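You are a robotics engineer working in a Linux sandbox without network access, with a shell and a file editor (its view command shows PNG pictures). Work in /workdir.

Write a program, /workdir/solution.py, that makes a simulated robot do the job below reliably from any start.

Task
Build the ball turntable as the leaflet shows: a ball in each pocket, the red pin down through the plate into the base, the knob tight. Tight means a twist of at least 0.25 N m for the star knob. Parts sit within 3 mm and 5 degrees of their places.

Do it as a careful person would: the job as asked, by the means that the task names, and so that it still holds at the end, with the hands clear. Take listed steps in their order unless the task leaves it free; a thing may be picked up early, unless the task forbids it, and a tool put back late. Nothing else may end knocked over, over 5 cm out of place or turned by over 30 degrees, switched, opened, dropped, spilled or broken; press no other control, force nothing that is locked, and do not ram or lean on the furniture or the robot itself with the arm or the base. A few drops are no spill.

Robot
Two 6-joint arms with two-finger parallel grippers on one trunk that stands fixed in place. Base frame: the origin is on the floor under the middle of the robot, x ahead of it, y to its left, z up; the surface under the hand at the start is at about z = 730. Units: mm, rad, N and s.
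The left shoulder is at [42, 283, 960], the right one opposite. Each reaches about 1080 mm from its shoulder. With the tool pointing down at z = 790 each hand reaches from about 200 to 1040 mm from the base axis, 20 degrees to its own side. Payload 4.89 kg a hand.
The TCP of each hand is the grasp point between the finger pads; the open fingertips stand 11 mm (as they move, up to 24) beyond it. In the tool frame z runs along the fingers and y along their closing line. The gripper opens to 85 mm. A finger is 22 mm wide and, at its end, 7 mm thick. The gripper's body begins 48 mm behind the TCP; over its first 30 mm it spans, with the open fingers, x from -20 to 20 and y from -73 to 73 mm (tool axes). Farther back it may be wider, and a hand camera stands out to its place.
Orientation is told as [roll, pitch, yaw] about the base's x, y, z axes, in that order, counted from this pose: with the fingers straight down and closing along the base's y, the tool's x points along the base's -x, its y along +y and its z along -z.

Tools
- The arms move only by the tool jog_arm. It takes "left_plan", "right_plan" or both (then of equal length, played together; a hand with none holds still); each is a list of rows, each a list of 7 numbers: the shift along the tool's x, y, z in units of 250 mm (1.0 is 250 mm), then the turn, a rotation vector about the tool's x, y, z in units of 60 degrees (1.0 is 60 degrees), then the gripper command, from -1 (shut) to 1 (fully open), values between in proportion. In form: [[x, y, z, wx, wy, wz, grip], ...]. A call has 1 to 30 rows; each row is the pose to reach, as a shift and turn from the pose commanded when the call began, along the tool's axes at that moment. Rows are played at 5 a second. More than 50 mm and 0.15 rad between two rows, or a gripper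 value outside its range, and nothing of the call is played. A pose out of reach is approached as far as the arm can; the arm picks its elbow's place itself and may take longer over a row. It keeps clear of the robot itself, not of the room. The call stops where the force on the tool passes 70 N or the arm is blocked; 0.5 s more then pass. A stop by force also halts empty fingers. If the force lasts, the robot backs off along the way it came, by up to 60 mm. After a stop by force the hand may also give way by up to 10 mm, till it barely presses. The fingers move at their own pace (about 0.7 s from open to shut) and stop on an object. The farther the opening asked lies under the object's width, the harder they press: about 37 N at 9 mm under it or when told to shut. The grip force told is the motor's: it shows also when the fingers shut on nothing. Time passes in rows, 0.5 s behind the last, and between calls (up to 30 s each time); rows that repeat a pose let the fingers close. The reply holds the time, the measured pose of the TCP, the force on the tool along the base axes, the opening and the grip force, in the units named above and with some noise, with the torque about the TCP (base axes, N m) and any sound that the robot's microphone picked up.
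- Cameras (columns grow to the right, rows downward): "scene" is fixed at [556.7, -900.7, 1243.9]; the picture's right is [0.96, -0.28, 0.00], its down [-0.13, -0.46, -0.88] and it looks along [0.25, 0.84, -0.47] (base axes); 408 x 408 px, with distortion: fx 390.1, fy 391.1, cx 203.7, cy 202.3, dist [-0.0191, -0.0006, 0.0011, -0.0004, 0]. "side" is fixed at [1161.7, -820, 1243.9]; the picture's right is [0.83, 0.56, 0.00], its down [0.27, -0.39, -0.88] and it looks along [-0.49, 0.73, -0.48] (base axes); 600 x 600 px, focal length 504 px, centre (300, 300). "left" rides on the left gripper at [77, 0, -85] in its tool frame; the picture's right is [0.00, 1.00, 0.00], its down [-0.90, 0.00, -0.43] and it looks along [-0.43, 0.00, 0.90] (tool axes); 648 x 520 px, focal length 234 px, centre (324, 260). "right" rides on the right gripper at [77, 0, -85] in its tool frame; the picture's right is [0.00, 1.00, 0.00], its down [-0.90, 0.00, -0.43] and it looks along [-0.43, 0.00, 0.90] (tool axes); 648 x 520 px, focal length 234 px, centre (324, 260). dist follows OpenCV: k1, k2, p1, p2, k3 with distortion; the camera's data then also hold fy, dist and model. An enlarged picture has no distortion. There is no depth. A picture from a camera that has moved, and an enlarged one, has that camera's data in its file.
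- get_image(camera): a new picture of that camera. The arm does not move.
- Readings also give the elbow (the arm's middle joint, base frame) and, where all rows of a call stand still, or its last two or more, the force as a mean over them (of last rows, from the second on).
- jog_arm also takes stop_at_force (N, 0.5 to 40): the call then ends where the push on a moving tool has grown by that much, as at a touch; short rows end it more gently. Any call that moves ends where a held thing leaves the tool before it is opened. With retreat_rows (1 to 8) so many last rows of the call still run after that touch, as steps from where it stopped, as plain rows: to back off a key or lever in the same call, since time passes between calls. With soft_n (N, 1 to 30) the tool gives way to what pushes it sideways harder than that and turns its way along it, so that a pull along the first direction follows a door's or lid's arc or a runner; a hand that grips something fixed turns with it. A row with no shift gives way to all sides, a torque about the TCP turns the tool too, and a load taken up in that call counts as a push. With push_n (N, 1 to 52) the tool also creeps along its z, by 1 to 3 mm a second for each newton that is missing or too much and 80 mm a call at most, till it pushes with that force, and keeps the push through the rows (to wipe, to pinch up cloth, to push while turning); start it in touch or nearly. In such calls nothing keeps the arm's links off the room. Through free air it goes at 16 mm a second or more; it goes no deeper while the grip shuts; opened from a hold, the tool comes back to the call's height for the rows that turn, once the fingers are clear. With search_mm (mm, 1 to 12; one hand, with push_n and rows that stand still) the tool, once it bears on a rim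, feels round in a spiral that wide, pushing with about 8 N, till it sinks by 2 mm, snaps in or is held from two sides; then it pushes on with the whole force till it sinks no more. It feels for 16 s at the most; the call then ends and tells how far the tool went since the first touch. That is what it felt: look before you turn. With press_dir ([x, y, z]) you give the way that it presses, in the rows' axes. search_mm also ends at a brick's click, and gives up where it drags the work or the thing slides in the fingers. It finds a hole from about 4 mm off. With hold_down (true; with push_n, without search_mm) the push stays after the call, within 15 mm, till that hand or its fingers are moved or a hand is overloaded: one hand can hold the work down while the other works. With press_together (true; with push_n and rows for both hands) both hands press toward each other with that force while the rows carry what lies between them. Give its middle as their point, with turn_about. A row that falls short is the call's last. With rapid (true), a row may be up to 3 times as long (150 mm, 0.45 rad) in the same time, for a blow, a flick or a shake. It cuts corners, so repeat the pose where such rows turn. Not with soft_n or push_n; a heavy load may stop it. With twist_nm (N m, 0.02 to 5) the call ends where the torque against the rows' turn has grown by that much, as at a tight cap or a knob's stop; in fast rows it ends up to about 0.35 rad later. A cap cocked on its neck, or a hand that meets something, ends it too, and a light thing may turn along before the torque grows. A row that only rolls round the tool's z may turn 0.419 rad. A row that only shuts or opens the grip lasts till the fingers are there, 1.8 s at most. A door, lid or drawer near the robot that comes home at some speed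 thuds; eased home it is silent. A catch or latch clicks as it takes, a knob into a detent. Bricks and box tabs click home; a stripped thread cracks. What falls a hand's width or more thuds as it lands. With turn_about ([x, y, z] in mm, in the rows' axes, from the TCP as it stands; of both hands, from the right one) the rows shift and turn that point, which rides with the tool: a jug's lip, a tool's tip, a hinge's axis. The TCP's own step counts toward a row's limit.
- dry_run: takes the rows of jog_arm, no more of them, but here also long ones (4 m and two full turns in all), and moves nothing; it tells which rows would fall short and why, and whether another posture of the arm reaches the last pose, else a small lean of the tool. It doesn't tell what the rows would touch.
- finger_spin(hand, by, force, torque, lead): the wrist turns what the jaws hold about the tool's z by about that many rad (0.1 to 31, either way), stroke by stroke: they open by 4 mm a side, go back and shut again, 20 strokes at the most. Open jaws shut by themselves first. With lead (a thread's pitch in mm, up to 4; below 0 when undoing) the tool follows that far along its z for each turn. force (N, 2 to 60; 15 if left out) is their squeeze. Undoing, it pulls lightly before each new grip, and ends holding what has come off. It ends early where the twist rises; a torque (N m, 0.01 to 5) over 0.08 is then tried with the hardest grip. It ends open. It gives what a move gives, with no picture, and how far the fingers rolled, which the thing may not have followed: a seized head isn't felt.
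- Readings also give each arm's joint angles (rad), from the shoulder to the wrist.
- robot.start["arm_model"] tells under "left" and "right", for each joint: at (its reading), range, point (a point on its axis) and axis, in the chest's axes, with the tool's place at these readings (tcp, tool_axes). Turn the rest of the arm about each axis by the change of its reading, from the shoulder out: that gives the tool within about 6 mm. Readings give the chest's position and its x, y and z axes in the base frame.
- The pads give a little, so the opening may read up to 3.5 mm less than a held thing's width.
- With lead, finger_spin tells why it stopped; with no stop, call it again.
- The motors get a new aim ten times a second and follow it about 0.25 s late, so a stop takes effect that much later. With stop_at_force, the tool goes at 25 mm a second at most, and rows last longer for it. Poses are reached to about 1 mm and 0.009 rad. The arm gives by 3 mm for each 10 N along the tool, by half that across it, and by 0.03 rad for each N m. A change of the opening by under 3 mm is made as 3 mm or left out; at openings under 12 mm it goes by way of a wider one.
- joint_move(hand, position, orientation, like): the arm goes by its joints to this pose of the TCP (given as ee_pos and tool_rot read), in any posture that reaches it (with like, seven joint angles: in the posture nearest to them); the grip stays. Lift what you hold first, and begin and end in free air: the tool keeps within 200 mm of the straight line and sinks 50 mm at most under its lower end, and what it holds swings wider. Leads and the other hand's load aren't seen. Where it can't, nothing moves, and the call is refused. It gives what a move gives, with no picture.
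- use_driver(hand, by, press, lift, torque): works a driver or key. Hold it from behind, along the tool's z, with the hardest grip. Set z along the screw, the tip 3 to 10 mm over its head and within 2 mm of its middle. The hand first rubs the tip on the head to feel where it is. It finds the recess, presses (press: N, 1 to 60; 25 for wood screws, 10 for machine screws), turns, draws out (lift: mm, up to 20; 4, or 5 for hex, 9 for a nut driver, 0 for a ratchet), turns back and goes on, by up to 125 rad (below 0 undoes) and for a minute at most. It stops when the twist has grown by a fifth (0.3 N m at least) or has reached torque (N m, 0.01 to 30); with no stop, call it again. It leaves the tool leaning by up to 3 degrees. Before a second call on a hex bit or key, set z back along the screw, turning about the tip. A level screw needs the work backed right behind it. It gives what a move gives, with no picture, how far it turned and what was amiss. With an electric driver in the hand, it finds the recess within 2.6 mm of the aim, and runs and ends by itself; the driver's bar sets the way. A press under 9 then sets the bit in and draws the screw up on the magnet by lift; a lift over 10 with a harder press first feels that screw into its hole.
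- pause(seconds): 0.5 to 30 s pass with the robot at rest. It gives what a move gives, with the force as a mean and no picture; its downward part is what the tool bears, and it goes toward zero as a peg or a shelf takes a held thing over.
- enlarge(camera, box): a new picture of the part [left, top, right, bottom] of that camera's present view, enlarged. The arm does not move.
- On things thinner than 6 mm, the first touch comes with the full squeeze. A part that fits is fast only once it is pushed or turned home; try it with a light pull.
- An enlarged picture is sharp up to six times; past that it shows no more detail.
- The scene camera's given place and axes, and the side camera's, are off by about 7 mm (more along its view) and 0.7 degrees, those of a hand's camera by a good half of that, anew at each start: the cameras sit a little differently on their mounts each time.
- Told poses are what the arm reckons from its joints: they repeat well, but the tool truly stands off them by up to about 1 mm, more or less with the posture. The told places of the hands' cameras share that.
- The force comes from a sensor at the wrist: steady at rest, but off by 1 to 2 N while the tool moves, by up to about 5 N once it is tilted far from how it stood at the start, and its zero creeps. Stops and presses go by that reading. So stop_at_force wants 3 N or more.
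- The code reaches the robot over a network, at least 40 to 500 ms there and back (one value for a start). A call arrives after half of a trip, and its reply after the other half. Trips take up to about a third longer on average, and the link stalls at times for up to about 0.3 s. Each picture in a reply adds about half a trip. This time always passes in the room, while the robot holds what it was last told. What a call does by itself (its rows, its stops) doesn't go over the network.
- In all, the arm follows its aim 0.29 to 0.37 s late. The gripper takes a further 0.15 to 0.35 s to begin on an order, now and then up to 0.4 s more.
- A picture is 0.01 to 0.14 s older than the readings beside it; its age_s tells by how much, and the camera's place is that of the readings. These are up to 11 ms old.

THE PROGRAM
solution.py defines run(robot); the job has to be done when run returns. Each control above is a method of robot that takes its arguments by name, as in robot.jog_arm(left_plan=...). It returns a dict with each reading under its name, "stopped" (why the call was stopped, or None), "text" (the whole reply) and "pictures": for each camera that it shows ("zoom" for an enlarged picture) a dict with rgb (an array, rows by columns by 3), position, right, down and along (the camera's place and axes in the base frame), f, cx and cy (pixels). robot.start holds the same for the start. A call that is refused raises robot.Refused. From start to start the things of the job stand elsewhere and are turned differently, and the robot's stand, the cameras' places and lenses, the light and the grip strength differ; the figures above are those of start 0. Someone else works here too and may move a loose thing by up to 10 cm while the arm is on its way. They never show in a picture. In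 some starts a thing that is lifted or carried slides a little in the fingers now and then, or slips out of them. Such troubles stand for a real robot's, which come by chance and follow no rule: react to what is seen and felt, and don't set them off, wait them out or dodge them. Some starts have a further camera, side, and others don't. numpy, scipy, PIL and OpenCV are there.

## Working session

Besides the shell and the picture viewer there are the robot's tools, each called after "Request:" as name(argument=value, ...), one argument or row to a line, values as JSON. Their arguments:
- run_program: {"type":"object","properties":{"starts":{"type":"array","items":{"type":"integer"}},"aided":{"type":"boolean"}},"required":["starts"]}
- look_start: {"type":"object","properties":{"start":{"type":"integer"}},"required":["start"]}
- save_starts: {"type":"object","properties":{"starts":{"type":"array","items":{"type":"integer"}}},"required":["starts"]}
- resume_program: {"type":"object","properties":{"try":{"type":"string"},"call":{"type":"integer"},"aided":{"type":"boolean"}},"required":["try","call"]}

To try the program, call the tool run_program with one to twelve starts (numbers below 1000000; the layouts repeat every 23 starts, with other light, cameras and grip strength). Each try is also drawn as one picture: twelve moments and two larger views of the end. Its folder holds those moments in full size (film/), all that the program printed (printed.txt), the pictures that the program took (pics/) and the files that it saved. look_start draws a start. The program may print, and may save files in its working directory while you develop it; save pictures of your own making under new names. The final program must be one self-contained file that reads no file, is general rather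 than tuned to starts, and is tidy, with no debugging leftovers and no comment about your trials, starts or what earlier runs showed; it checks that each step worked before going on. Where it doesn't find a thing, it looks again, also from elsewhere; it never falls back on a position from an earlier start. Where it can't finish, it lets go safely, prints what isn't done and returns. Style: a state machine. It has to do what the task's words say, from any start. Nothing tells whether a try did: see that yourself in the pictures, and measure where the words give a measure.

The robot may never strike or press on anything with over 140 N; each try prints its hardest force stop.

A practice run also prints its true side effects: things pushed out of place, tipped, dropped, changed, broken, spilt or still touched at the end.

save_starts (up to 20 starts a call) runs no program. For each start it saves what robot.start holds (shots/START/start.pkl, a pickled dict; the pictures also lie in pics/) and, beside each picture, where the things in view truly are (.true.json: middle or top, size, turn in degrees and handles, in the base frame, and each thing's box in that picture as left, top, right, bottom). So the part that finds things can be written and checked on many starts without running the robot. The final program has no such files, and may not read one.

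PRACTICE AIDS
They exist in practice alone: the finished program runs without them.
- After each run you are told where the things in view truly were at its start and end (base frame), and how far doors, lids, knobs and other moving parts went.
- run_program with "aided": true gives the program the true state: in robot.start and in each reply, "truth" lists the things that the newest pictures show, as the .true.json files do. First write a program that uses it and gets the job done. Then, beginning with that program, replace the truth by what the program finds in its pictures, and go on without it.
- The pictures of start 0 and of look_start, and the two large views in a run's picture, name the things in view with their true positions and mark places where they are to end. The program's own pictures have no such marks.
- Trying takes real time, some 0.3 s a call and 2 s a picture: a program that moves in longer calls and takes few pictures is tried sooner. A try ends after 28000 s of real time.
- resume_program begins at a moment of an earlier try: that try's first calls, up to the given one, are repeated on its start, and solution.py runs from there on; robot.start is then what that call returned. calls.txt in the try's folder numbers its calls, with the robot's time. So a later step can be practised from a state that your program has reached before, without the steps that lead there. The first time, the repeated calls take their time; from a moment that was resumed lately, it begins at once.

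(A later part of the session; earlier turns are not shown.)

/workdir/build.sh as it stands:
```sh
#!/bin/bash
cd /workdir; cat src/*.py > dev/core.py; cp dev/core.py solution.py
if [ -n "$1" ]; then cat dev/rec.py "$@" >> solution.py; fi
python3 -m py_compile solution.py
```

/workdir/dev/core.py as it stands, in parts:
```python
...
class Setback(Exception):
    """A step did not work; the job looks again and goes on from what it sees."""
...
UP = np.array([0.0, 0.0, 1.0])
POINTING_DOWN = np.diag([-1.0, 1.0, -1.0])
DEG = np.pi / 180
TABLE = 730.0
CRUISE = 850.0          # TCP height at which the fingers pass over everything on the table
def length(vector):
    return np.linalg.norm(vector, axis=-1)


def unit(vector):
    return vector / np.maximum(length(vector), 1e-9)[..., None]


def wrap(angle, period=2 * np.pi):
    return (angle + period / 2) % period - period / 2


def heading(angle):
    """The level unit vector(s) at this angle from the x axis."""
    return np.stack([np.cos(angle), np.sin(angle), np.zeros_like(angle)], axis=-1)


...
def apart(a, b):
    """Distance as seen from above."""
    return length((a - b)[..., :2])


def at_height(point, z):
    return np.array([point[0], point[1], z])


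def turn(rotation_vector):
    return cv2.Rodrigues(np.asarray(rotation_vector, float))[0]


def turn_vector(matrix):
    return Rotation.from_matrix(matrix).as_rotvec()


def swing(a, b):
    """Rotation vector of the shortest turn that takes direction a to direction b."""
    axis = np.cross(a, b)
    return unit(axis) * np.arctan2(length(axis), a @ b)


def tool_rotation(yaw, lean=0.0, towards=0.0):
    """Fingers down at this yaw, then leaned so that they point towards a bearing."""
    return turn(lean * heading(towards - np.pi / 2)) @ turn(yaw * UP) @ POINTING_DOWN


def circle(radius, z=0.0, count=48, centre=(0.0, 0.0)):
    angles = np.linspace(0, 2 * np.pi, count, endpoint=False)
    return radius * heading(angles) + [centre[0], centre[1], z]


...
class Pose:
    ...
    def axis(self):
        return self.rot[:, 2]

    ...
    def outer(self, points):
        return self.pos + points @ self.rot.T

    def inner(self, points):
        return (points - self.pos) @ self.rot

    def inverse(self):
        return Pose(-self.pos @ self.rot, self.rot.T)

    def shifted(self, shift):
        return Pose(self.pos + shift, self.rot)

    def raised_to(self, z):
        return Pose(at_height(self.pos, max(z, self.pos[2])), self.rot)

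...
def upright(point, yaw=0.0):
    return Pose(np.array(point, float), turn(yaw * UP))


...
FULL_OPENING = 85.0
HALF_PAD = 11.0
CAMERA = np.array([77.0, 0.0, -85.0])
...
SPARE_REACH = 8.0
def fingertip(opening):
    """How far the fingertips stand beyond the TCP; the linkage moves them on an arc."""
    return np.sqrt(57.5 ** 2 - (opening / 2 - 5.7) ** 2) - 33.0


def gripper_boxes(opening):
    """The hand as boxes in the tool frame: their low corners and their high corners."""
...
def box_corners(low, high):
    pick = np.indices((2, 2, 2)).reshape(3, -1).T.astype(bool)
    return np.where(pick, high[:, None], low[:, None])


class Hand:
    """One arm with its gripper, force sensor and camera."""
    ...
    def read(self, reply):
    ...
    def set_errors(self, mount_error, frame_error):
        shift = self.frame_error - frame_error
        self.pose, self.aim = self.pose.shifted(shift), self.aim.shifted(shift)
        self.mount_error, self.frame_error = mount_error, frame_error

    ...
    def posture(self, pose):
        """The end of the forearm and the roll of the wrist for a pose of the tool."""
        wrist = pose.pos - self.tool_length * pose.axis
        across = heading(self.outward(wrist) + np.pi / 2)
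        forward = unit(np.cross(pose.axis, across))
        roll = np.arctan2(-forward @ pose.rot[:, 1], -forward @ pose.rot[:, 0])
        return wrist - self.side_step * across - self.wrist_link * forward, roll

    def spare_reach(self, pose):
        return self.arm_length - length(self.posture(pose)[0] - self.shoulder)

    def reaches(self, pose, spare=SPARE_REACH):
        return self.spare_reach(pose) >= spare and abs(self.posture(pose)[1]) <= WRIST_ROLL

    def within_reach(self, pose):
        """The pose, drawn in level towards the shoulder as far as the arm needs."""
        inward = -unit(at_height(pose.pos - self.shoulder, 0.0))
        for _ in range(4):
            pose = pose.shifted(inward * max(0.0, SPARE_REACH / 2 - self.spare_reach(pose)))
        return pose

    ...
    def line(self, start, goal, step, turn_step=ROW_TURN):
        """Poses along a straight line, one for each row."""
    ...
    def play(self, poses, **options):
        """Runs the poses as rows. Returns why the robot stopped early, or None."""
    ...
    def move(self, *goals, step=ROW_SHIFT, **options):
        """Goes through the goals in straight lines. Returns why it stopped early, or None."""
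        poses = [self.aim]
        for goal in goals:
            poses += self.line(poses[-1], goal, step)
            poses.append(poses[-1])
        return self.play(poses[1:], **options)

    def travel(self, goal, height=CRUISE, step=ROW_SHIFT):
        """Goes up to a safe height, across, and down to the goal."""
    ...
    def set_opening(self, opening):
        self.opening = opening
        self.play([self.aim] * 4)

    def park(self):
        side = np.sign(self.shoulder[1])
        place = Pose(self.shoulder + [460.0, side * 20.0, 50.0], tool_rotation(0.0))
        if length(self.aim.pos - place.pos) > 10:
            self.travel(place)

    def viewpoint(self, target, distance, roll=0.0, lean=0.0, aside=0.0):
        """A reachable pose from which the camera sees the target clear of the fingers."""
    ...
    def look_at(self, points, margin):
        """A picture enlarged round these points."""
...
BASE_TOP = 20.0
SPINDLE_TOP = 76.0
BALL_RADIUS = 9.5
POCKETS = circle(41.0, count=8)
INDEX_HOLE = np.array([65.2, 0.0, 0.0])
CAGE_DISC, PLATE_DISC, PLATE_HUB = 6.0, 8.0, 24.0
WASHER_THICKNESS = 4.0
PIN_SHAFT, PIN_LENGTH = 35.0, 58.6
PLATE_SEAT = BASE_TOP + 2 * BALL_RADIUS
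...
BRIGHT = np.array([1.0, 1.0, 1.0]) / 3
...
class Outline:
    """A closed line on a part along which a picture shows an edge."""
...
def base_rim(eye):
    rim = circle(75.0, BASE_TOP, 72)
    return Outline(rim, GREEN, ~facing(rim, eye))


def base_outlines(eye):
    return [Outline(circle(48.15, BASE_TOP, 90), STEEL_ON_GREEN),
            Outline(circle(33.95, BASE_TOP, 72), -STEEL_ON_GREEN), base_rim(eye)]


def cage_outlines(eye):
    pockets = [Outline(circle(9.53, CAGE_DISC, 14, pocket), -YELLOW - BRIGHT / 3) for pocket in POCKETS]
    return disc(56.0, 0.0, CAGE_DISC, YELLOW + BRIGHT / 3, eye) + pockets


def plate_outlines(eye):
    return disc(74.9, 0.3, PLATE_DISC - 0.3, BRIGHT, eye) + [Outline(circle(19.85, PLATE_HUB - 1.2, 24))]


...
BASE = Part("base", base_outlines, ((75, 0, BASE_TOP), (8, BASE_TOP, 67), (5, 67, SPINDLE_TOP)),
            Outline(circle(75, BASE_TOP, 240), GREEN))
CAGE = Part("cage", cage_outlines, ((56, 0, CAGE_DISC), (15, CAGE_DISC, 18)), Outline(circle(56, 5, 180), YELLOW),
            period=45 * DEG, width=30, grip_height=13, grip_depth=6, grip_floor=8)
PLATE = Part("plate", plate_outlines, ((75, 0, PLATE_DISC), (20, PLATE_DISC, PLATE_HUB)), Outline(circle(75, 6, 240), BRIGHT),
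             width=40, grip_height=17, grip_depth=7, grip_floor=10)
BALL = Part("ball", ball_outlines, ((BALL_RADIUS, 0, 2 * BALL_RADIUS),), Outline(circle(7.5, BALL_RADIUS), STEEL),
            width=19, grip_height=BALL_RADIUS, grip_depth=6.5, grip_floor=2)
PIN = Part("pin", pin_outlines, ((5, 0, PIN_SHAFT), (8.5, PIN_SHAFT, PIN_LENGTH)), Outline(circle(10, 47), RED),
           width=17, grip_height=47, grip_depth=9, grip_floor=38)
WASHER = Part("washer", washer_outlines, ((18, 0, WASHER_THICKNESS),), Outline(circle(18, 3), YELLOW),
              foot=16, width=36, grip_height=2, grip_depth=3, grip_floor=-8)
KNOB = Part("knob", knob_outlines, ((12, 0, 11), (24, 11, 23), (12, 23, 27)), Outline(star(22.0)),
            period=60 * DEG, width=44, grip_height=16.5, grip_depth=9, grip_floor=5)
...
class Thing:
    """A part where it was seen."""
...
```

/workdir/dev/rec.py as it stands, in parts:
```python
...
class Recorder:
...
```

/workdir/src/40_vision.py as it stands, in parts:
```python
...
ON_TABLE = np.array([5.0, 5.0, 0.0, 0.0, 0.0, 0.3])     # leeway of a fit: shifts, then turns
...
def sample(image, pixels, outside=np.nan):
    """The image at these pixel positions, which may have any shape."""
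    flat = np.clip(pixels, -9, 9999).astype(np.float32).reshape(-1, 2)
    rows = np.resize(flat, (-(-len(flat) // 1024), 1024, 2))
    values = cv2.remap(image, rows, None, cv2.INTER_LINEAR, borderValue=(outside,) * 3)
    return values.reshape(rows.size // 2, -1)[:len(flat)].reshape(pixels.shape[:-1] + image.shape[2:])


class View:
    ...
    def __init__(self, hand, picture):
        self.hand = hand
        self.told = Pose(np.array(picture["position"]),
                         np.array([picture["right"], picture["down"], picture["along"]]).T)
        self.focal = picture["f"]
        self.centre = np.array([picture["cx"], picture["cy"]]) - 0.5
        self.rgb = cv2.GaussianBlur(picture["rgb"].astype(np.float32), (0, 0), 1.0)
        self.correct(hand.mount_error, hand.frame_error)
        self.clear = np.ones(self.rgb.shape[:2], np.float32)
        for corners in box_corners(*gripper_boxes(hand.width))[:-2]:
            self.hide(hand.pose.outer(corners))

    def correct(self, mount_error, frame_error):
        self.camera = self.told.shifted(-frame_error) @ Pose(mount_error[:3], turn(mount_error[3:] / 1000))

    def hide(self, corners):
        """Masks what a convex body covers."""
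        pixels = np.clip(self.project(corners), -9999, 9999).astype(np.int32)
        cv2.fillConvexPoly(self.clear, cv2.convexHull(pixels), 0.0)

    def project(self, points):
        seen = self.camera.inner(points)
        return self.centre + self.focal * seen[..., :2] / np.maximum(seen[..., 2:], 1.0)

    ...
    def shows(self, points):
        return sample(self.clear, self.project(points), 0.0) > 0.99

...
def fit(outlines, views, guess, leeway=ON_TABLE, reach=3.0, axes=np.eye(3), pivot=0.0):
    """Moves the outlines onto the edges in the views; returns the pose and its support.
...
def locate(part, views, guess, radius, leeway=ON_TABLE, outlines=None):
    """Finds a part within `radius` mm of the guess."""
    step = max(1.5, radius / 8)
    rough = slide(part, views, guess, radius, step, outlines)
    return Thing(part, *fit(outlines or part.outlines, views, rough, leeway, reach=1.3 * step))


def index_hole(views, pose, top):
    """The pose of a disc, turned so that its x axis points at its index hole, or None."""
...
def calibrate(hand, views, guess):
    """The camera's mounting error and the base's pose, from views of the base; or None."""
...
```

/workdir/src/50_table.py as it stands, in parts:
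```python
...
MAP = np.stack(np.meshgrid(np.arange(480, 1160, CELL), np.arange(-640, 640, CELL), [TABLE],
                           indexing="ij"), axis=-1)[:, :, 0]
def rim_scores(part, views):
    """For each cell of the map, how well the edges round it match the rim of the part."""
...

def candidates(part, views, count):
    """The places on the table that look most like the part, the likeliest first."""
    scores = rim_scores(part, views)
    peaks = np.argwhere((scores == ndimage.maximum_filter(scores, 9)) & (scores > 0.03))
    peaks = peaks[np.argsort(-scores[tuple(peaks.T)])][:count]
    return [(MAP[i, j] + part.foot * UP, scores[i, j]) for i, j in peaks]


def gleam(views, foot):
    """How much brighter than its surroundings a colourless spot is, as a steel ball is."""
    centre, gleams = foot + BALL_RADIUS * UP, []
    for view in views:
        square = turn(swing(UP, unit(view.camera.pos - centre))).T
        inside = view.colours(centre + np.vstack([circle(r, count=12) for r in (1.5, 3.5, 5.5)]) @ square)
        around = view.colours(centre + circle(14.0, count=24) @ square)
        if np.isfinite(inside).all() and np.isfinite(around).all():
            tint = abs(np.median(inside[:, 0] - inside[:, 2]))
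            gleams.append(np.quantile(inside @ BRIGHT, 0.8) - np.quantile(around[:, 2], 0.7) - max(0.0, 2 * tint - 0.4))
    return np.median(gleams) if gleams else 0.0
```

```bash
cd /workdir; python3 - <<'EOF'
p='src/50_table.py'; s=open(p).read()
s=s[:s.index('def candidates')]+'''def gleam(views, foot):
    """How much brighter than its surroundings a colourless spot is, as a steel ball is."""
    centre, gleams = foot + BALL_RADIUS * UP, []
    for view in views:
        square = turn(swing(UP, unit(view.camera.pos - centre))).T
        inside = view.colours(centre + np.vstack([circle(r, count=12) for r in (1.5, 3.5, 5.5)]) @ square)
        around = view.colours(centre + circle(14.0, count=24) @ square)
        if np.isfinite(inside).all() and np.isfinite(around).all():
            tint = abs(np.median(inside[:, 0] - inside[:, 2]))
            gleams.append(np.quantile(inside @ BRIGHT, 0.8) - np.quantile(around[:, 2], 0.7)
                          - max(0.0, 2 * tint - 0.4))
    return np.median(gleams) if gleams else 0.0


def find(part, views, known, count=1):
    """Up to `count` such parts on the table, away from the things that are known."""
    scores = rim_scores(part, views)
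    for thing in known:
        scores[apart(MAP, thing.pose.pos) < thing.part.radius + 0.5 * part.radius] = 0
    peaks = np.argwhere((scores == ndimage.maximum_filter(scores, 9)) & (scores > 0.08))
    found = []
    for i, j in peaks[np.argsort(-scores[tuple(peaks.T)])][:count + 7]:
        foot = MAP[i, j] + part.foot * UP
        showing = [view for view in views if view.shows(foot + part.cue.points[0, 2] * UP)]
        if part is BALL:
            found.append(Thing(BALL, upright(foot), gleam(showing, foot)))
        elif showing:
            found.append(locate(part, showing, upright(foot), 4.5))
    return sorted((thing for thing in found if thing.support > 0.33), key=lambda t: -t.support)[:count]


def surface(thing):
    """Points on the top and sides of a thing."""
    if thing.part is BALL:
        rings = [circle(BALL_RADIUS * np.cos(a), BALL_RADIUS * (1 + np.sin(a)), 30)
                 for a in np.linspace(0, np.pi / 2, 8)]
        return thing.pose.pos + np.vstack(rings)
    rings = []
    for radius, bottom, top in thing.part.profile:
        rings += [circle(radius, z, int(2.5 * radius) + 6) for z in np.arange(top, bottom, -4.0)]
        rings += [circle(r, top, int(1.5 * r) + 4) for r in np.arange(radius - 4, 0, -4.0)]
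    return thing.pose.outer(np.vstack(rings))


def clutter_map(view, things):
    """For each pixel: 1 on something unknown, -1 on the bare table, 0 where it can't be told."""
    colours = np.log(view.rgb + 10)
    brightness = colours @ BRIGHT
    tints = colours - brightness[..., None]
    grey = (length(tints) < 0.15) & (view.clear > 0)
    if not grey.any():
        return np.zeros_like(view.clear)
    odd = length(tints - np.median(tints[grey], axis=0)) > 0.16
    odd |= brightness > np.median(brightness[grey]) + 0.6
    verdict = np.where(odd, 1, -1).astype(np.float32) * view.clear
    for thing in things:
        for radius, bottom, top in thing.part.profile:
            rims = np.vstack([circle(radius + 2, bottom - 1, 24), circle(radius + 2, top + 1, 24)])
            view.paint(verdict, thing.pose.outer(rims))
    return verdict


def clutter(views, things):
    """Points in everything on the table that is not a part, carved out with the views."""
    verdicts = [clutter_map(view, things) for view in views]
    points, layers = MAP.reshape(-1, 3), []
    for z in np.arange(2.0, 36.0, 4.0):
        said = np.array([sample(verdict, view.project(points + z * UP), 0.0)
                         for view, verdict in zip(views, verdicts)])
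        points = points[(said.max(axis=0) > 0.5) & (said.min(axis=0) > -0.5)]
        if not len(points):
            break
        layers.append(points + z * UP)
    return np.vstack(layers or [np.zeros((0, 3))])


'''
open(p,'w').write(s)
p='src/40_vision.py'; s=open(p).read()
s=s.replace('''            self.hide(hand.pose.outer(corners))
''','''            self.paint(self.clear, hand.pose.outer(corners))
''').replace('''    def hide(self, corners):
        """Masks what a convex body covers."""
        pixels = np.clip(self.project(corners), -9999, 9999).astype(np.int32)
        cv2.fillConvexPoly(self.clear, cv2.convexHull(pixels), 0.0)
''','''    def paint(self, mask, corners):
        """Zeroes the mask where it shows the convex body with these corners."""
        if self.camera.inner(corners)[:, 2].min() > 0:
            pixels = np.clip(self.project(corners), -9999, 9999).astype(np.int32)
            cv2.fillConvexPoly(mask, cv2.convexHull(pixels), 0.0)

    def hide(self, thing):
        """Leaves out of account what the thing covers."""
        for radius, bottom, top in thing.part.profile:
            rims = np.vstack([circle(radius + 1, bottom - 0.5), circle(radius + 1, top + 0.5)])
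            self.paint(self.clear, thing.pose.outer(rims))
''')
open(p,'w').write(s)
EOF
cat > src/60_plan.py <<'EOF'
# ---------------------------------------------------------------------------- planning grips

YAWS = np.arange(0, 360, 10) * DEG
LEANS = np.array([0, 5, 10, 15, 20, 25, 30, 35, 40, 45]) * DEG


def clearance(pose, openings, obstacles):
    """The gap between the hand, at any of these openings, and the obstacle points."""
    local = pose.inner(obstacles)[:, None]
    gaps = [30.0]
    for opening in openings:
        for low, high in zip(*gripper_boxes(opening)):
            gaps.append(length(np.maximum(np.maximum(low - local, local - high), 0)).min(initial=30.0))
    return min(gaps)


def lowest(pose, opening):
    return pose.outer(box_corners(*gripper_boxes(opening)))[..., 2].min()


def open_for(part):
    """The opening with which the fingers come down round a part."""
    return part.width + (12.0 if part is BALL else 18.0)


def let_go_of(part):
    return part.width + (4.5 if part is BALL else 10.0)


def cheapest(options, extra_cost):
    """The best of (cost, option) pairs, where a costly check may add to each cost; or None."""
    best, best_cost = None, np.inf
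    for cost, option in sorted(options, key=lambda pair: pair[0]):
        if cost >= best_cost:
            break
        cost += extra_cost(option)
        if cost < best_cost:
            best, best_cost = option, cost
    return best


def effort(hand, pose):
    """A cost that prefers fingers straight down, the wrist mid-range and the elbow bent."""
    return (np.arccos(min(1.0, -pose.axis[2])) / (5 * DEG) + 0.5 * hand.posture(pose)[1] ** 2
            + max(0.0, 25 - hand.spare_reach(pose)) / 10)


def workable(hand, pose):
    return hand.reaches(pose) and hand.reaches(pose.raised_to(CRUISE), SPARE_REACH / 2)


def grip_poses(hand, thing):
    """Poses of the tool that would hold a standing part, each with a cost."""
    part = thing.part
    point = thing.pose.pos + part.grip_height * UP
    outward = hand.outward(point)
    if part is BALL:
        rotations = [tool_rotation(yaw, lean, outward) for yaw in outward + YAWS for lean in LEANS]
    else:
        yaws = thing.pose.yaw + np.arange(6) * 60 * DEG if part is KNOB else outward + YAWS
        rotations = [tool_rotation(yaw, lean, yaw) for yaw in yaws for lean in np.append(LEANS, -LEANS[1:])]
    for rot in rotations:
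        for sideways in (0.0, -4.0, 4.0) if part is BALL else (0.0,):
            slope_x, slope_y, slope_z = rot[2]
            room = (part.grip_height - part.grip_floor - HALF_PAD * abs(slope_x) - sideways * slope_x
                    - (open_for(part) / 2 + 8) * abs(slope_y))
            depth = min(part.grip_depth, room / -slope_z)
            pose = Pose(point - rot @ [sideways, 0.0, fingertip(part.width) - depth], rot)
            if depth >= part.grip_depth / 2 and workable(hand, pose):
                yield effort(hand, pose) + abs(sideways) / 2 + (part.grip_depth - depth), pose


def release_poses(hand, part, held, foot):
    """Poses of the tool that put the held part upright at `foot`, each with a cost."""
    outward = hand.outward(foot)
    if part is BALL:
        centre = held.outer(BALL_RADIUS * UP)
        rotations = [tool_rotation(yaw, lean, outward) for yaw in outward + YAWS for lean in LEANS[:6]]
        poses = [Pose(foot + BALL_RADIUS * UP - rot @ centre, rot) for rot in rotations]
    else:
        poses = [upright(foot, yaw) @ held.inverse() for yaw in YAWS / 2 + np.pi * np.arange(2)[:, None] for yaw in yaw]
    return [(effort(hand, pose), pose) for pose in poses if workable(hand, pose)]


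def plan_grip(hands, thing, obstacles, destination, straight=False):
    """A hand and a pose to take the thing with, such that it can go to the destination."""
    part = thing.part
    obstacles = obstacles[apart(obstacles, thing.pose.pos) < 140]
    onward = {}

    def extra_cost(option):
        hand, pose = option
        key = (hand.name, 0 if part is BALL else round(pose.rot[2, 0], 2))
        if key not in onward:
            releases = release_poses(hand, part, pose.inverse() @ thing.pose, destination)
            onward[key] = min((cost for cost, _ in releases), default=np.inf)
        if onward[key] == np.inf or lowest(pose, open_for(part)) < TABLE + 1.5:
            return np.inf
        gap = clearance(pose, (open_for(part), part.width), obstacles)
        return onward[key] + (np.inf if gap < 0.5 else max(0.0, 7 - gap) ** 2 / 2)

    return cheapest([(cost, (hand, pose)) for hand in hands for cost, pose in grip_poses(hand, thing)
                     if not straight or pose.axis[2] < -0.9999], extra_cost)


def plan_release(hand, part, held, feet, obstacles, preference=lambda pose: 0.0):
    """The index of one of the places `feet`, and the pose in which to let the part go there.

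    Where the fingers have no room at the very bottom, it is let go from just above.
    """
    drops = np.arange(0.0, 12.5, 1.5) if part in (BALL, WASHER) else [0.0]
    options = [(cost + preference(pose) + 1.5 * drop, (index, pose.shifted(drop * UP)))
               for index, foot in enumerate(feet) for cost, pose in release_poses(hand, part, held, foot)
               for drop in drops]
    obstacles = obstacles[apart(obstacles, np.mean(feet, axis=0)) < 180]

    def extra_cost(option):
        pose = option[1]
        near = obstacles[obstacles[:, 2] > lowest(pose, part.width) - 3]
        gap = clearance(pose, (let_go_of(part), part.width), near)
        return np.inf if gap < 0.7 else 2 * max(0.0, 2.5 - gap)

    return cheapest(options, extra_cost)


EOF
cat > src/70_job.py <<'EOF'
# ---------------------------------------------------------------------------- the job

# Where each camera stands for the survey: ahead, to its own side, height, and the tool's lean.
SURVEY = [(645, 300, 1110, 10), (645, 60, 1110, 10), (800, 60, 1030, 16), (800, 300, 1030, 16)]
# Views of the base for the calibration: distance, then the wrist's roll, lean and aside in degrees.
CALIBRATION = [(195, -90, 0, 0), (280, -20, 0, 35), (210, 0, 35, 0), (240, 20, 0, -35), (195, 90, 0, 0)]
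IN_HAND = np.array([2.0, 0.3, 2.0, 0.004, 0.04, 0.1])
THREAD_PITCH = 1.5
TIGHT = 0.25


class Job:
    """The state machine. Each state is a method that returns the next state."""

    def __init__(self, robot):
        self.robot = robot
        self.hands = [Hand(robot, "left"), Hand(robot, "right")]
        self.calibrated = False
        self.base = None
        self.loose = []             # things that wait on the table
        self.fitted = {}            # part: thing, for all but the balls
        self.filled = set()         # numbers of the pockets with a ball
        self.clutter = np.zeros((0, 3))
        self.step = self.fit_cage   # the step of the leaflet that is due
        self.setbacks = 0

    def run(self):
        state = self.survey
        while state:
            try:
                state = state()
            except Setback as trouble:
                print(f"{self.step.__name__}: {trouble}")
                return

    def go_on(self, step):
        self.step = step
        return step

    # -- what is where

    def pocket(self, number):
        return at_height(self.fitted[CAGE].pose.outer(POCKETS[number]), TABLE + BASE_TOP)

    def on_spindle(self, height):
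        return self.base.pose.pos + height * UP

    def assembly(self):
        balls = [Thing(BALL, upright(self.pocket(number))) for number in self.filled]
        return [self.base, *self.fitted.values(), *balls]

    def obstacles(self, but=None):
        things = [thing for thing in self.assembly() + self.loose if thing is not but]
        return np.vstack([self.clutter] + [surface(thing) for thing in things])

    def use(self, hand):
        """Gets the other arm out of the way."""
        for other in self.hands:
            if other is not hand:
                other.park()
        return hand

    def upright_hand(self):
        """The hand that works on the spindle with its fingers straight down."""
        pose = Pose(self.on_spindle(100.0), POINTING_DOWN)
        return max(self.hands, key=lambda hand: hand.spare_reach(pose))

    # -- states that look

    def survey(self):
        views = []
        for hand in self.hands:
            self.use(hand).set_opening(FULL_OPENING)
            for ahead, aside, height, lean in SURVEY:
                rot = tool_rotation(0.0, lean * DEG)
                camera = np.array([ahead, np.sign(hand.shoulder[1]) * aside - 50.0, height])
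                hand.travel(hand.within_reach(Pose(camera - rot @ CAMERA, rot)))
                views.append(hand.look([104, 0, 544, 353]))
        base = candidates_base(views)
        if not self.calibrated:
            base = self.calibrate_cameras(base)
            for view in views:
                view.correct(view.hand.mount_error, view.hand.frame_error)
        self.base = Thing(BASE, index_hole(views, base, BASE_TOP))
        self.loose = []
        for part in (CAGE, PLATE, PIN, WASHER, KNOB, BALL):
            if part not in self.fitted:
                count = len(POCKETS) - len(self.filled) if part is BALL else 1
                self.loose += find(part, views, self.assembly() + self.loose, count)
        self.clutter = clutter(views, self.assembly() + self.loose)
        return self.step

    def calibrate_cameras(self, base):
        """Finds how the hand cameras sit, and brings both arms to one frame, that of the base."""
        common = None
        for hand in reversed(self.hands):
            self.use(hand)
            views, middle = [], base.pos + BASE_TOP * UP
            for distance, *angles in CALIBRATION:
                hand.travel(hand.viewpoint(middle, distance, *np.radians(angles)))
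                views.append(hand.look_at(middle, 90.0))
            result = calibrate(hand, views, base)
            if result is None:
                raise Setback("the views of the base don't agree")
            mount_error, seen = result
            common = at_height(seen.pos, TABLE) if common is None else common
            hand.set_errors(mount_error, hand.frame_error + seen.pos - common)
        self.calibrated = True
        return upright(common)

    def turntable_outlines(self, eye):
        """The outlines of what is built so far that are centred on the spindle."""
        if PLATE in self.fitted:
            top, lines = PLATE_SEAT, plate_outlines(eye - PLATE_SEAT * UP)
        elif CAGE in self.fitted:
            top, lines = BASE_TOP, cage_outlines(eye - BASE_TOP * UP)[:2]
        else:
            return base_outlines(eye)
        lines = [Outline(line.points + top * UP, line.contrast, line.shown) for line in lines]
        return lines if PLATE in self.fitted else lines + [base_rim(eye)]

    def see_turntable(self, view):
        """Brings the place of the turntable up to date."""
        seen = locate(BASE, [view], self.base.pose, 12.0, ON_TABLE * [1, 1, 0, 0, 0, 0], self.turntable_outlines)
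        if seen.support < 0.4:
            raise Setback("the turntable is not where it was")
        shift = seen.pose.pos - self.base.pose.pos
        for thing in (self.base, *self.fitted.values()):
            thing.pose = thing.pose.shifted(shift)

    def see_cage(self, view):
        cage = self.fitted[CAGE]
        seen = locate(CAGE, [view], cage.pose, 3.0)
        if seen.support < 0.4:
            raise Setback("the cage is not where it was")
        cage.pose = upright(seen.pose.pos, cage.pose.yaw + wrap(seen.pose.yaw - cage.pose.yaw, CAGE.period))

    def see_held(self, hand, part, held, view=None):
        """Where the part now sits in the fingers; it may have slid."""
        self.check_grip(hand, part)
        guess = hand.pose @ held
        view = view or hand.look_at(guess.outer(np.outer([0, part.height], UP)), part.radius + 8)
        leeway = IN_HAND * ([1, 1, 1, 0, 0, 0] if part is BALL else 1)
        pose, support = fit(part.outlines, [view], guess, leeway, 4.0, hand.pose.rot, part.grip_height)
        self.note_held(hand, part, held, hand.pose.inverse() @ pose, support)
        return held

    def note_held(self, *a):
        pass

    # -- moves that several steps share

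    def check_grip(self, hand, part):
        if not part.width - 5 < hand.width < part.width + 4.5:
            raise Setback(f"the fingers don't hold the {part.name}")

    def waiting(self, part):
        things = [thing for thing in self.loose if thing.part is part]
        if not things:
            raise Setback(f"no {part.name} in sight")
        return things

    def pick_up(self, thing, hand, pose, destination, straight=False):
        """Looks closely, grips the thing and lifts it. Returns its pose in the tool's frame."""
        part = thing.part
        self.use(hand).opening = open_for(part)
        hand.travel(pose.raised_to(CRUISE))
        view = hand.look_at(thing.pose.pos + part.height / 2 * UP, part.radius + 25)
        seen = locate(part, [view], thing.pose, 12.0)
        self.note_seen(seen, view)
        if seen.support < 0.35:
            raise Setback(f"the {part.name} is not where it was")
        pose = pose.shifted(seen.pose.pos - thing.pose.pos)
        thing.pose = seen.pose
        above = pose.shifted((part.height - part.grip_floor + 8) * UP).raised_to(pose.pos[2] + 12)
        hand.move(pose.raised_to(CRUISE - 20), above)
        if hand.move(pose, step=5.0, stop_at_force=5.0):
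            raise Setback(f"the fingers met something over the {part.name}")
        hand.set_opening(0.0)
        self.check_grip(hand, part)
        held = hand.pose.inverse() @ thing.pose
        held.pos[1] -= held.outer(part.grip_height * UP)[1]
        self.loose.remove(thing)
        hand.move(pose.shifted(8 * UP), step=8.0)
        return held

    def note_seen(self, *a):
        pass

    def carry_height(self, part, held, hand):
        foot = (hand.aim @ held).pos
        return max(CRUISE, hand.aim.pos[2] + TABLE + SPINDLE_TOP + 10 - foot[2])

    def fetch(self, part, destination, straight=False):
        """Takes a waiting part such that it can go to the destination. Returns the hand and the grip."""
        hands = [self.upright_hand()] if straight else self.hands
        thing = self.waiting(part)[0]
        plan = plan_grip(hands, thing, self.obstacles(but=thing), destination, straight)
        if plan is None:
            self.bring_near(thing)
            plan = plan_grip(hands, thing, self.obstacles(but=thing), destination, straight)
        if plan is None:
            raise Setback(f"no way to take the {part.name}")
        return plan[0], self.pick_up(thing, *plan, destination, straight)

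    def free_spot(self, part):
        """A bare place on the table, on the robot's side of the turntable."""
        obstacles = self.obstacles()
        spots = [self.base.pose.pos + distance * heading(angle) for distance in (140, 170, 200)
                 for angle in np.radians(np.arange(100, 261, 10))]
        return max(spots, key=lambda spot: min(apart(obstacles, spot).min(), part.radius + 45)
                   - 0.05 * apart(spot, self.base.pose.pos - [150, 0, 0]))

    def bring_near(self, thing):
        """Sets a thing down where the hands can take it with their fingers straight down."""
        part, spot = thing.part, self.free_spot(thing.part)
        plan = plan_grip(self.hands, thing, self.obstacles(but=thing), spot)
        if plan is None:
            raise Setback(f"the {part.name} is out of reach")
        hand, held = plan[0], self.pick_up(thing, *plan, spot)
        pose = self.hover(hand, part, held, spot)
        held = self.see_held(hand, part, held)
        pose = self.aim_at(hand, part, held, spot)
        hand.move(pose.shifted(8 * UP))
        hand.move(pose.shifted(-1 * UP), step=2.5, stop_at_force=4.0)
        thing.pose = upright(spot, (hand.pose @ held).yaw)
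        self.loose.append(thing)
        self.let_go(hand, part)

    def hover(self, hand, part, held, foot, preference=lambda pose: 0.0, stand_off=0.0):
        plan = plan_release(hand, part, held, [foot], self.obstacles(), preference)
        if plan is None:
            raise Setback(f"no way to put the {part.name} down")
        height = self.carry_height(part, held, hand)
        above = plan[1].raised_to(height)
        if stand_off:
            side = unit(at_height(above.rot[:, 1], 0.0))
            hand.travel(max((above.shifted(k * stand_off * side) for k in (-1, 1)),
                            key=lambda pose: min(hand.spare_reach(pose), 10) - 0.01 * apart(pose.pos, hand.aim.pos)), height, 30.0)
            view = hand.look_at(self.on_spindle(BASE_TOP), 85.0)
            view.hide(Thing(part, hand.pose @ held))
            self.see_turntable(view)
        hand.travel(hand.within_reach(above), height, 30.0)
        return plan[1]

    def aim_at(self, hand, part, held, foot):
        """The pose, turned as little as may be from the present one, that stands the part at `foot`."""
        now = hand.aim @ held
        rot = turn(swing(now.axis, UP)) @ hand.aim.rot
        return Pose(foot - rot @ held.pos, rot)

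    def let_go(self, hand, part):
        hand.set_opening(let_go_of(part))
        hand.move(hand.aim.shifted(10 * UP), step=10.0)
        hand.move(hand.within_reach(hand.aim.raised_to(max(CRUISE, hand.aim.pos[2] + 25))))

    def thread_on(self, hand, part, held, seat):
        """Lowers the held part over the spindle down to its seat."""
        pose = self.aim_at(hand, part, held, self.on_spindle(seat))
        hand.move(pose.shifted((SPINDLE_TOP + 3 - seat) * UP), step=8.0)
        stopped = hand.move(pose.shifted(-1.0 * UP), step=3.0, stop_at_force=8.0)
        short = hand.pose.pos[2] - pose.pos[2]
        if short > 2.0:
            raise Setback(f"the {part.name} stops {short:.0f} mm short of its seat: {stopped}")

    # -- the steps of the leaflet

    def fit_cage(self):
        seat = self.on_spindle(BASE_TOP)
        hand, held = self.fetch(CAGE, seat)
        self.hover(hand, CAGE, held, seat, stand_off=120.0)
        held = self.see_held(hand, CAGE, held)
        self.thread_on(hand, CAGE, held, BASE_TOP)
        self.fitted[CAGE] = Thing(CAGE, upright(self.on_spindle(BASE_TOP), (hand.pose @ held).yaw))
        self.let_go(hand, CAGE)
        self.see_cage(hand.look_at(seat, 75.0))
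        return self.go_on(self.fit_ball)

    def fit_ball(self):
        empty = [number for number in range(len(POCKETS)) if number not in self.filled]
        if not empty:
            return self.go_on(self.fit_plate)
        self.loose.sort(key=lambda thing: -thing.pose.pos[1])
        seat = self.on_spindle(BASE_TOP)
        hand, held = self.fetch(BALL, seat)
        plan = plan_release(hand, BALL, held, [self.pocket(number) for number in empty], self.obstacles())
        if plan is None:
            raise Setback("no way to put the ball down")
        number, pose = empty[plan[0]], plan[1]
        planned = self.pocket(number)
        hand.travel(hand.within_reach(pose.raised_to(CRUISE)), step=30.0)
        view = hand.look_at(np.array([seat, hand.pose.outer(held.pos)]), 60.0)
        held = self.see_held(hand, BALL, held, view)
        view.hide(Thing(BALL, hand.pose @ held))
        self.see_cage(view)
        pose = pose.shifted(self.pocket(number) - planned)
        hand.move(pose.shifted(45 * UP), step=20.0)
        if hand.move(pose, step=5.0, stop_at_force=5.0):
            raise Setback("the fingers met something over the pocket")
        self.let_go(hand, BALL)
        self.see_cage(hand.look_at(seat, 70.0))
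        self.filled.add(number)
        return self.fit_ball

    def fit_plate(self):
        seat = self.on_spindle(PLATE_SEAT)
        hand, held = self.fetch(PLATE, seat)
        self.hover(hand, PLATE, held, seat, stand_off=135.0)
        held = self.see_held(hand, PLATE, held)
        self.thread_on(hand, PLATE, held, PLATE_SEAT)
        self.fitted[PLATE] = Thing(PLATE, upright(self.on_spindle(PLATE_SEAT)))
        self.let_go(hand, PLATE)
        return self.go_on(self.line_up_holes)

    def see_plate(self, view):
        self.see_turntable(view)
        pose = index_hole([view], self.fitted[PLATE].pose, PLATE_DISC)
        if pose is None:
            raise Setback("the plate's hole is not in sight")
        self.fitted[PLATE].pose = pose

    def line_up_holes(self):
        hand, plate = self.use(self.upright_hand()), self.fitted[PLATE]
        hand.opening = open_for(PLATE)
        hand.travel(hand.viewpoint(plate.pose.pos, 210.0))
        self.see_plate(hand.look_at(plate.pose.pos, 85.0))
        angle = wrap(self.base.pose.yaw - plate.pose.yaw)
        print("misaligned", np.degrees(angle))
        if abs(angle) < 1.0 * DEG:
            return self.go_on(self.fit_pin)
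        point = plate.pose.pos + (PLATE.grip_floor + 1 + fingertip(PLATE.width)) * UP
        start, end = (Pose(point, tool_rotation(hand.outward(point) + k * angle / 2)) for k in (-1, 1))
        hand.travel(start.raised_to(CRUISE))
        if hand.move(start, step=5.0, stop_at_force=5.0):
            raise Setback("the fingers met something over the plate")
        hand.set_opening(0.0)
        self.check_grip(hand, PLATE)
        hand.play(hand.line(start, end, 5.0, 0.08) + [end] * 3)
        self.let_go(hand, PLATE)
        return self.line_up_holes

    def fit_pin(self):
        plate = self.fitted[PLATE]
        depth = PLATE_SEAT + PLATE_DISC - PIN_SHAFT
        hand, held = self.fetch(PIN, self.base.pose.outer(INDEX_HOLE + depth * UP))
        self.hover(hand, PIN, held, self.base.pose.outer(INDEX_HOLE + depth * UP))
        held = self.see_held(hand, PIN, held)
        view = hand.look_at(plate.pose.pos, 85.0)
        view.hide(Thing(PIN, hand.pose @ held))
        self.see_plate(view)
        upper, lower = plate.pose.outer(INDEX_HOLE + PLATE_DISC * UP), self.base.pose.outer(INDEX_HOLE + depth * UP)
        entry, seated = (self.aim_at(hand, PIN, held, foot) for foot in (upper, lower))
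        hand.move(entry.shifted(4 * UP), step=8.0)
        stopped = hand.move(entry.shifted(-10 * UP), seated.shifted(14 * UP), seated.shifted(-1 * UP), step=3.0, stop_at_force=8.0)
        short = hand.pose.pos[2] - seated.pos[2]
        if short > 2.0:
            raise Setback(f"the pin stops {short:.0f} mm short of its seat: {stopped}")
        self.fitted[PIN] = Thing(PIN, upright(lower))
        self.let_go(hand, PIN)
        hand.look_at(lower + 45 * UP, 30.0)
        return self.go_on(self.fit_washer)

    def fit_washer(self):
        seat = PLATE_SEAT + PLATE_HUB
        hand, held = self.fetch(WASHER, self.on_spindle(seat))
        pose = self.hover(hand, WASHER, held, self.on_spindle(seat))
        drop = (pose @ held).pos[2] - TABLE - seat
        held = self.see_held(hand, WASHER, held)
        view = hand.look_at(self.fitted[PLATE].pose.pos, 85.0)
        view.hide(Thing(WASHER, hand.pose @ held))
        self.see_turntable(view)
        self.thread_on(hand, WASHER, held, seat + drop)
        self.fitted[WASHER] = Thing(WASHER, upright(self.on_spindle(seat)))
        self.let_go(hand, WASHER)
        hand.look_at(self.on_spindle(seat), 30.0)
        return self.go_on(self.fit_knob)

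    def fit_knob(self):
        seat = PLATE_SEAT + PLATE_HUB + WASHER_THICKNESS
        hand, held = self.fetch(KNOB, self.on_spindle(seat), straight=True)
        self.hover(hand, KNOB, held, self.on_spindle(SPINDLE_TOP), lambda pose: 3 * (hand.posture(pose)[1] - 2.0) ** 2)
        held = self.see_held(hand, KNOB, held)
        view = hand.look_at(self.fitted[PLATE].pose.pos, 85.0)
        view.hide(Thing(KNOB, hand.pose @ held))
        self.see_turntable(view)
        pose = self.aim_at(hand, KNOB, held, self.on_spindle(SPINDLE_TOP))
        hand.move(pose.shifted(3 * UP), step=8.0)
        hand.move(pose.shifted(-9 * UP), step=1.5, stop_at_force=4.0)
        print("knob foot at", (hand.pose @ held).pos - self.base.pose.pos)
        return None


def candidates_base(views):
    scores = rim_scores(BASE, views)
    return upright(MAP[np.unravel_index(scores.argmax(), scores.shape)])


def run(robot):
    Job(robot).run()
EOF
cat > dev/hook.py <<'EOF'
NAMES=dict(base='turntable base',cage='ball cage',plate='turntable plate',ball='steel ball',pin='index pin',washer='thrust washer',knob='star knob')
np.set_printoptions(suppress=True, precision=1, linewidth=200)
import sys
def run(robot):
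    r = Recorder(robot); job = Job(r); r.hands = job.hands
    def say(*a): print('#', *a, file=r.log, flush=True)
    def true(part, pos):
        c = [t for t in (r.truth or []) if t['name'] == NAMES[part.name]]
        t = min(c, key=lambda t: length(np.array(t['centre']) - pos)) if c else None
        return t and (np.array(t['centre']) - pos, t['tilt'], t['yaw'])
    def note_seen(seen, view): say('seen', seen.part.name, seen.pose.pos, round(seen.support, 2), round(seen.pose.yaw / DEG), 'truth-', true(seen.part, seen.pose.outer(seen.part.height / 2 * UP)))
    def note_held(hand, part, old, new, support):
        say('held', part.name, 'fit-exp', new.outer(part.grip_height * UP) - old.outer(part.grip_height * UP), turn_vector(new.rot @ old.rot.T) / DEG, round(support, 2), 'truth-exp', true(part, (hand.pose @ old).outer(part.height / 2 * UP)))
        pickle.dump(dict(n=r.n, part=part.name, held=(old.pos, old.rot)), notes); notes.flush()
    notes = open('notes.pkl', 'wb')
    job.note_seen, job.note_held = note_seen, note_held
    look = Hand.look
    def tagged(self, box):
        f = sys._getframe(1); names = []
        while f and len(names) < 4:
            if f.f_code.co_name not in ('look_at', 'run', '<module>'): names.append(f.f_code.co_name)
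            f = f.f_back
        r.tag = '<'.join(n for n in names if not n.startswith('_')); return look(self, box)
    Hand.look = tagged
    job.run()
EOF
./build.sh dev/hook.py
```

```text
(no output)
```

Request:
run_program(
  starts=[0],
  aided=true,
)

```text
start 0: the program ran to its end; ended at 541 s after 215 calls; force stops 0; side effects: none; picture: runs/007_start0/film.png
truly, at the start (base frame, mm): ball cage middle [707.0, 87.0, 739.0], turned 8.0 degrees; steel ball middle [599.0, -295.0, 740.0], turned -1.0 degrees; steel ball middle [706.0, -27.0, 740.0], turned 142.0 degrees; steel ball middle [781.0, -413.0, 740.0], turned -150.0 degrees; steel ball middle [632.0, -116.0, 740.0], turned 65.0 degrees; steel ball middle [660.0, -158.0, 740.0], turned -80.0 degrees; steel ball middle [763.0, -458.0, 740.0], turned 72.0 degrees; steel ball middle [929.0, -398.0, 740.0], turned -89.0 degrees; steel ball middle [845.0, -378.0, 740.0], turned -158.0 degrees; turntable plate middle [879.0, 107.0, 742.0], turned 79.0 degrees; thrust washer middle [978.0, -214.0, 748.0], turned 19.0 degrees; index pin middle [947.0, -331.0, 759.0], turned 84.0 degrees; star knob middle [997.0, -59.0, 743.0], turned -117.0 degrees; ball holder middle [770.0, -268.0, 735.0], turned -90.0 degrees; turntable base middle [850.0, -92.0, 768.0], turned -90.0 degrees
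truly, at the end (base frame, mm): ball cage middle [850.0, -93.0, 759.0], turned -82.0 degrees; steel ball middle [809.0, -98.0, 759.0], turned -35.0 degrees; steel ball middle [856.0, -134.0, 759.0], turned 51.0 degrees; steel ball middle [875.0, -60.0, 759.0], turned 66.0 degrees; steel ball middle [845.0, -52.0, 759.0], turned -19.0 degrees; steel ball middle [891.0, -87.0, 759.0], turned -139.0 degrees; steel ball middle [883.0, -117.0, 759.0], turned 19.0 degrees; steel ball middle [825.0, -126.0, 759.0], turned 150.0 degrees; steel ball middle [819.0, -68.0, 759.0], turned 95.0 degrees; turntable plate middle [850.0, -93.0, 781.0], turned -90.0 degrees; thrust washer middle [978.0, -214.0, 748.0], turned 19.0 degrees; index pin middle [786.0, -93.0, 770.0], turned 98.0 degrees; star knob middle [997.0, -59.0, 743.0], turned -117.0 degrees; turntable base middle [850.0, -92.0, 768.0], turned -90.0 degrees; ball holder middle [770.0, -268.0, 735.0], turned -90.0 degrees; pin block middle [988.0, -242.0, 745.0], turned -71.0 degrees
misaligned -154.4630513587304
misaligned 0.1750489585921598
fit_washer: the washer is out of reach
```

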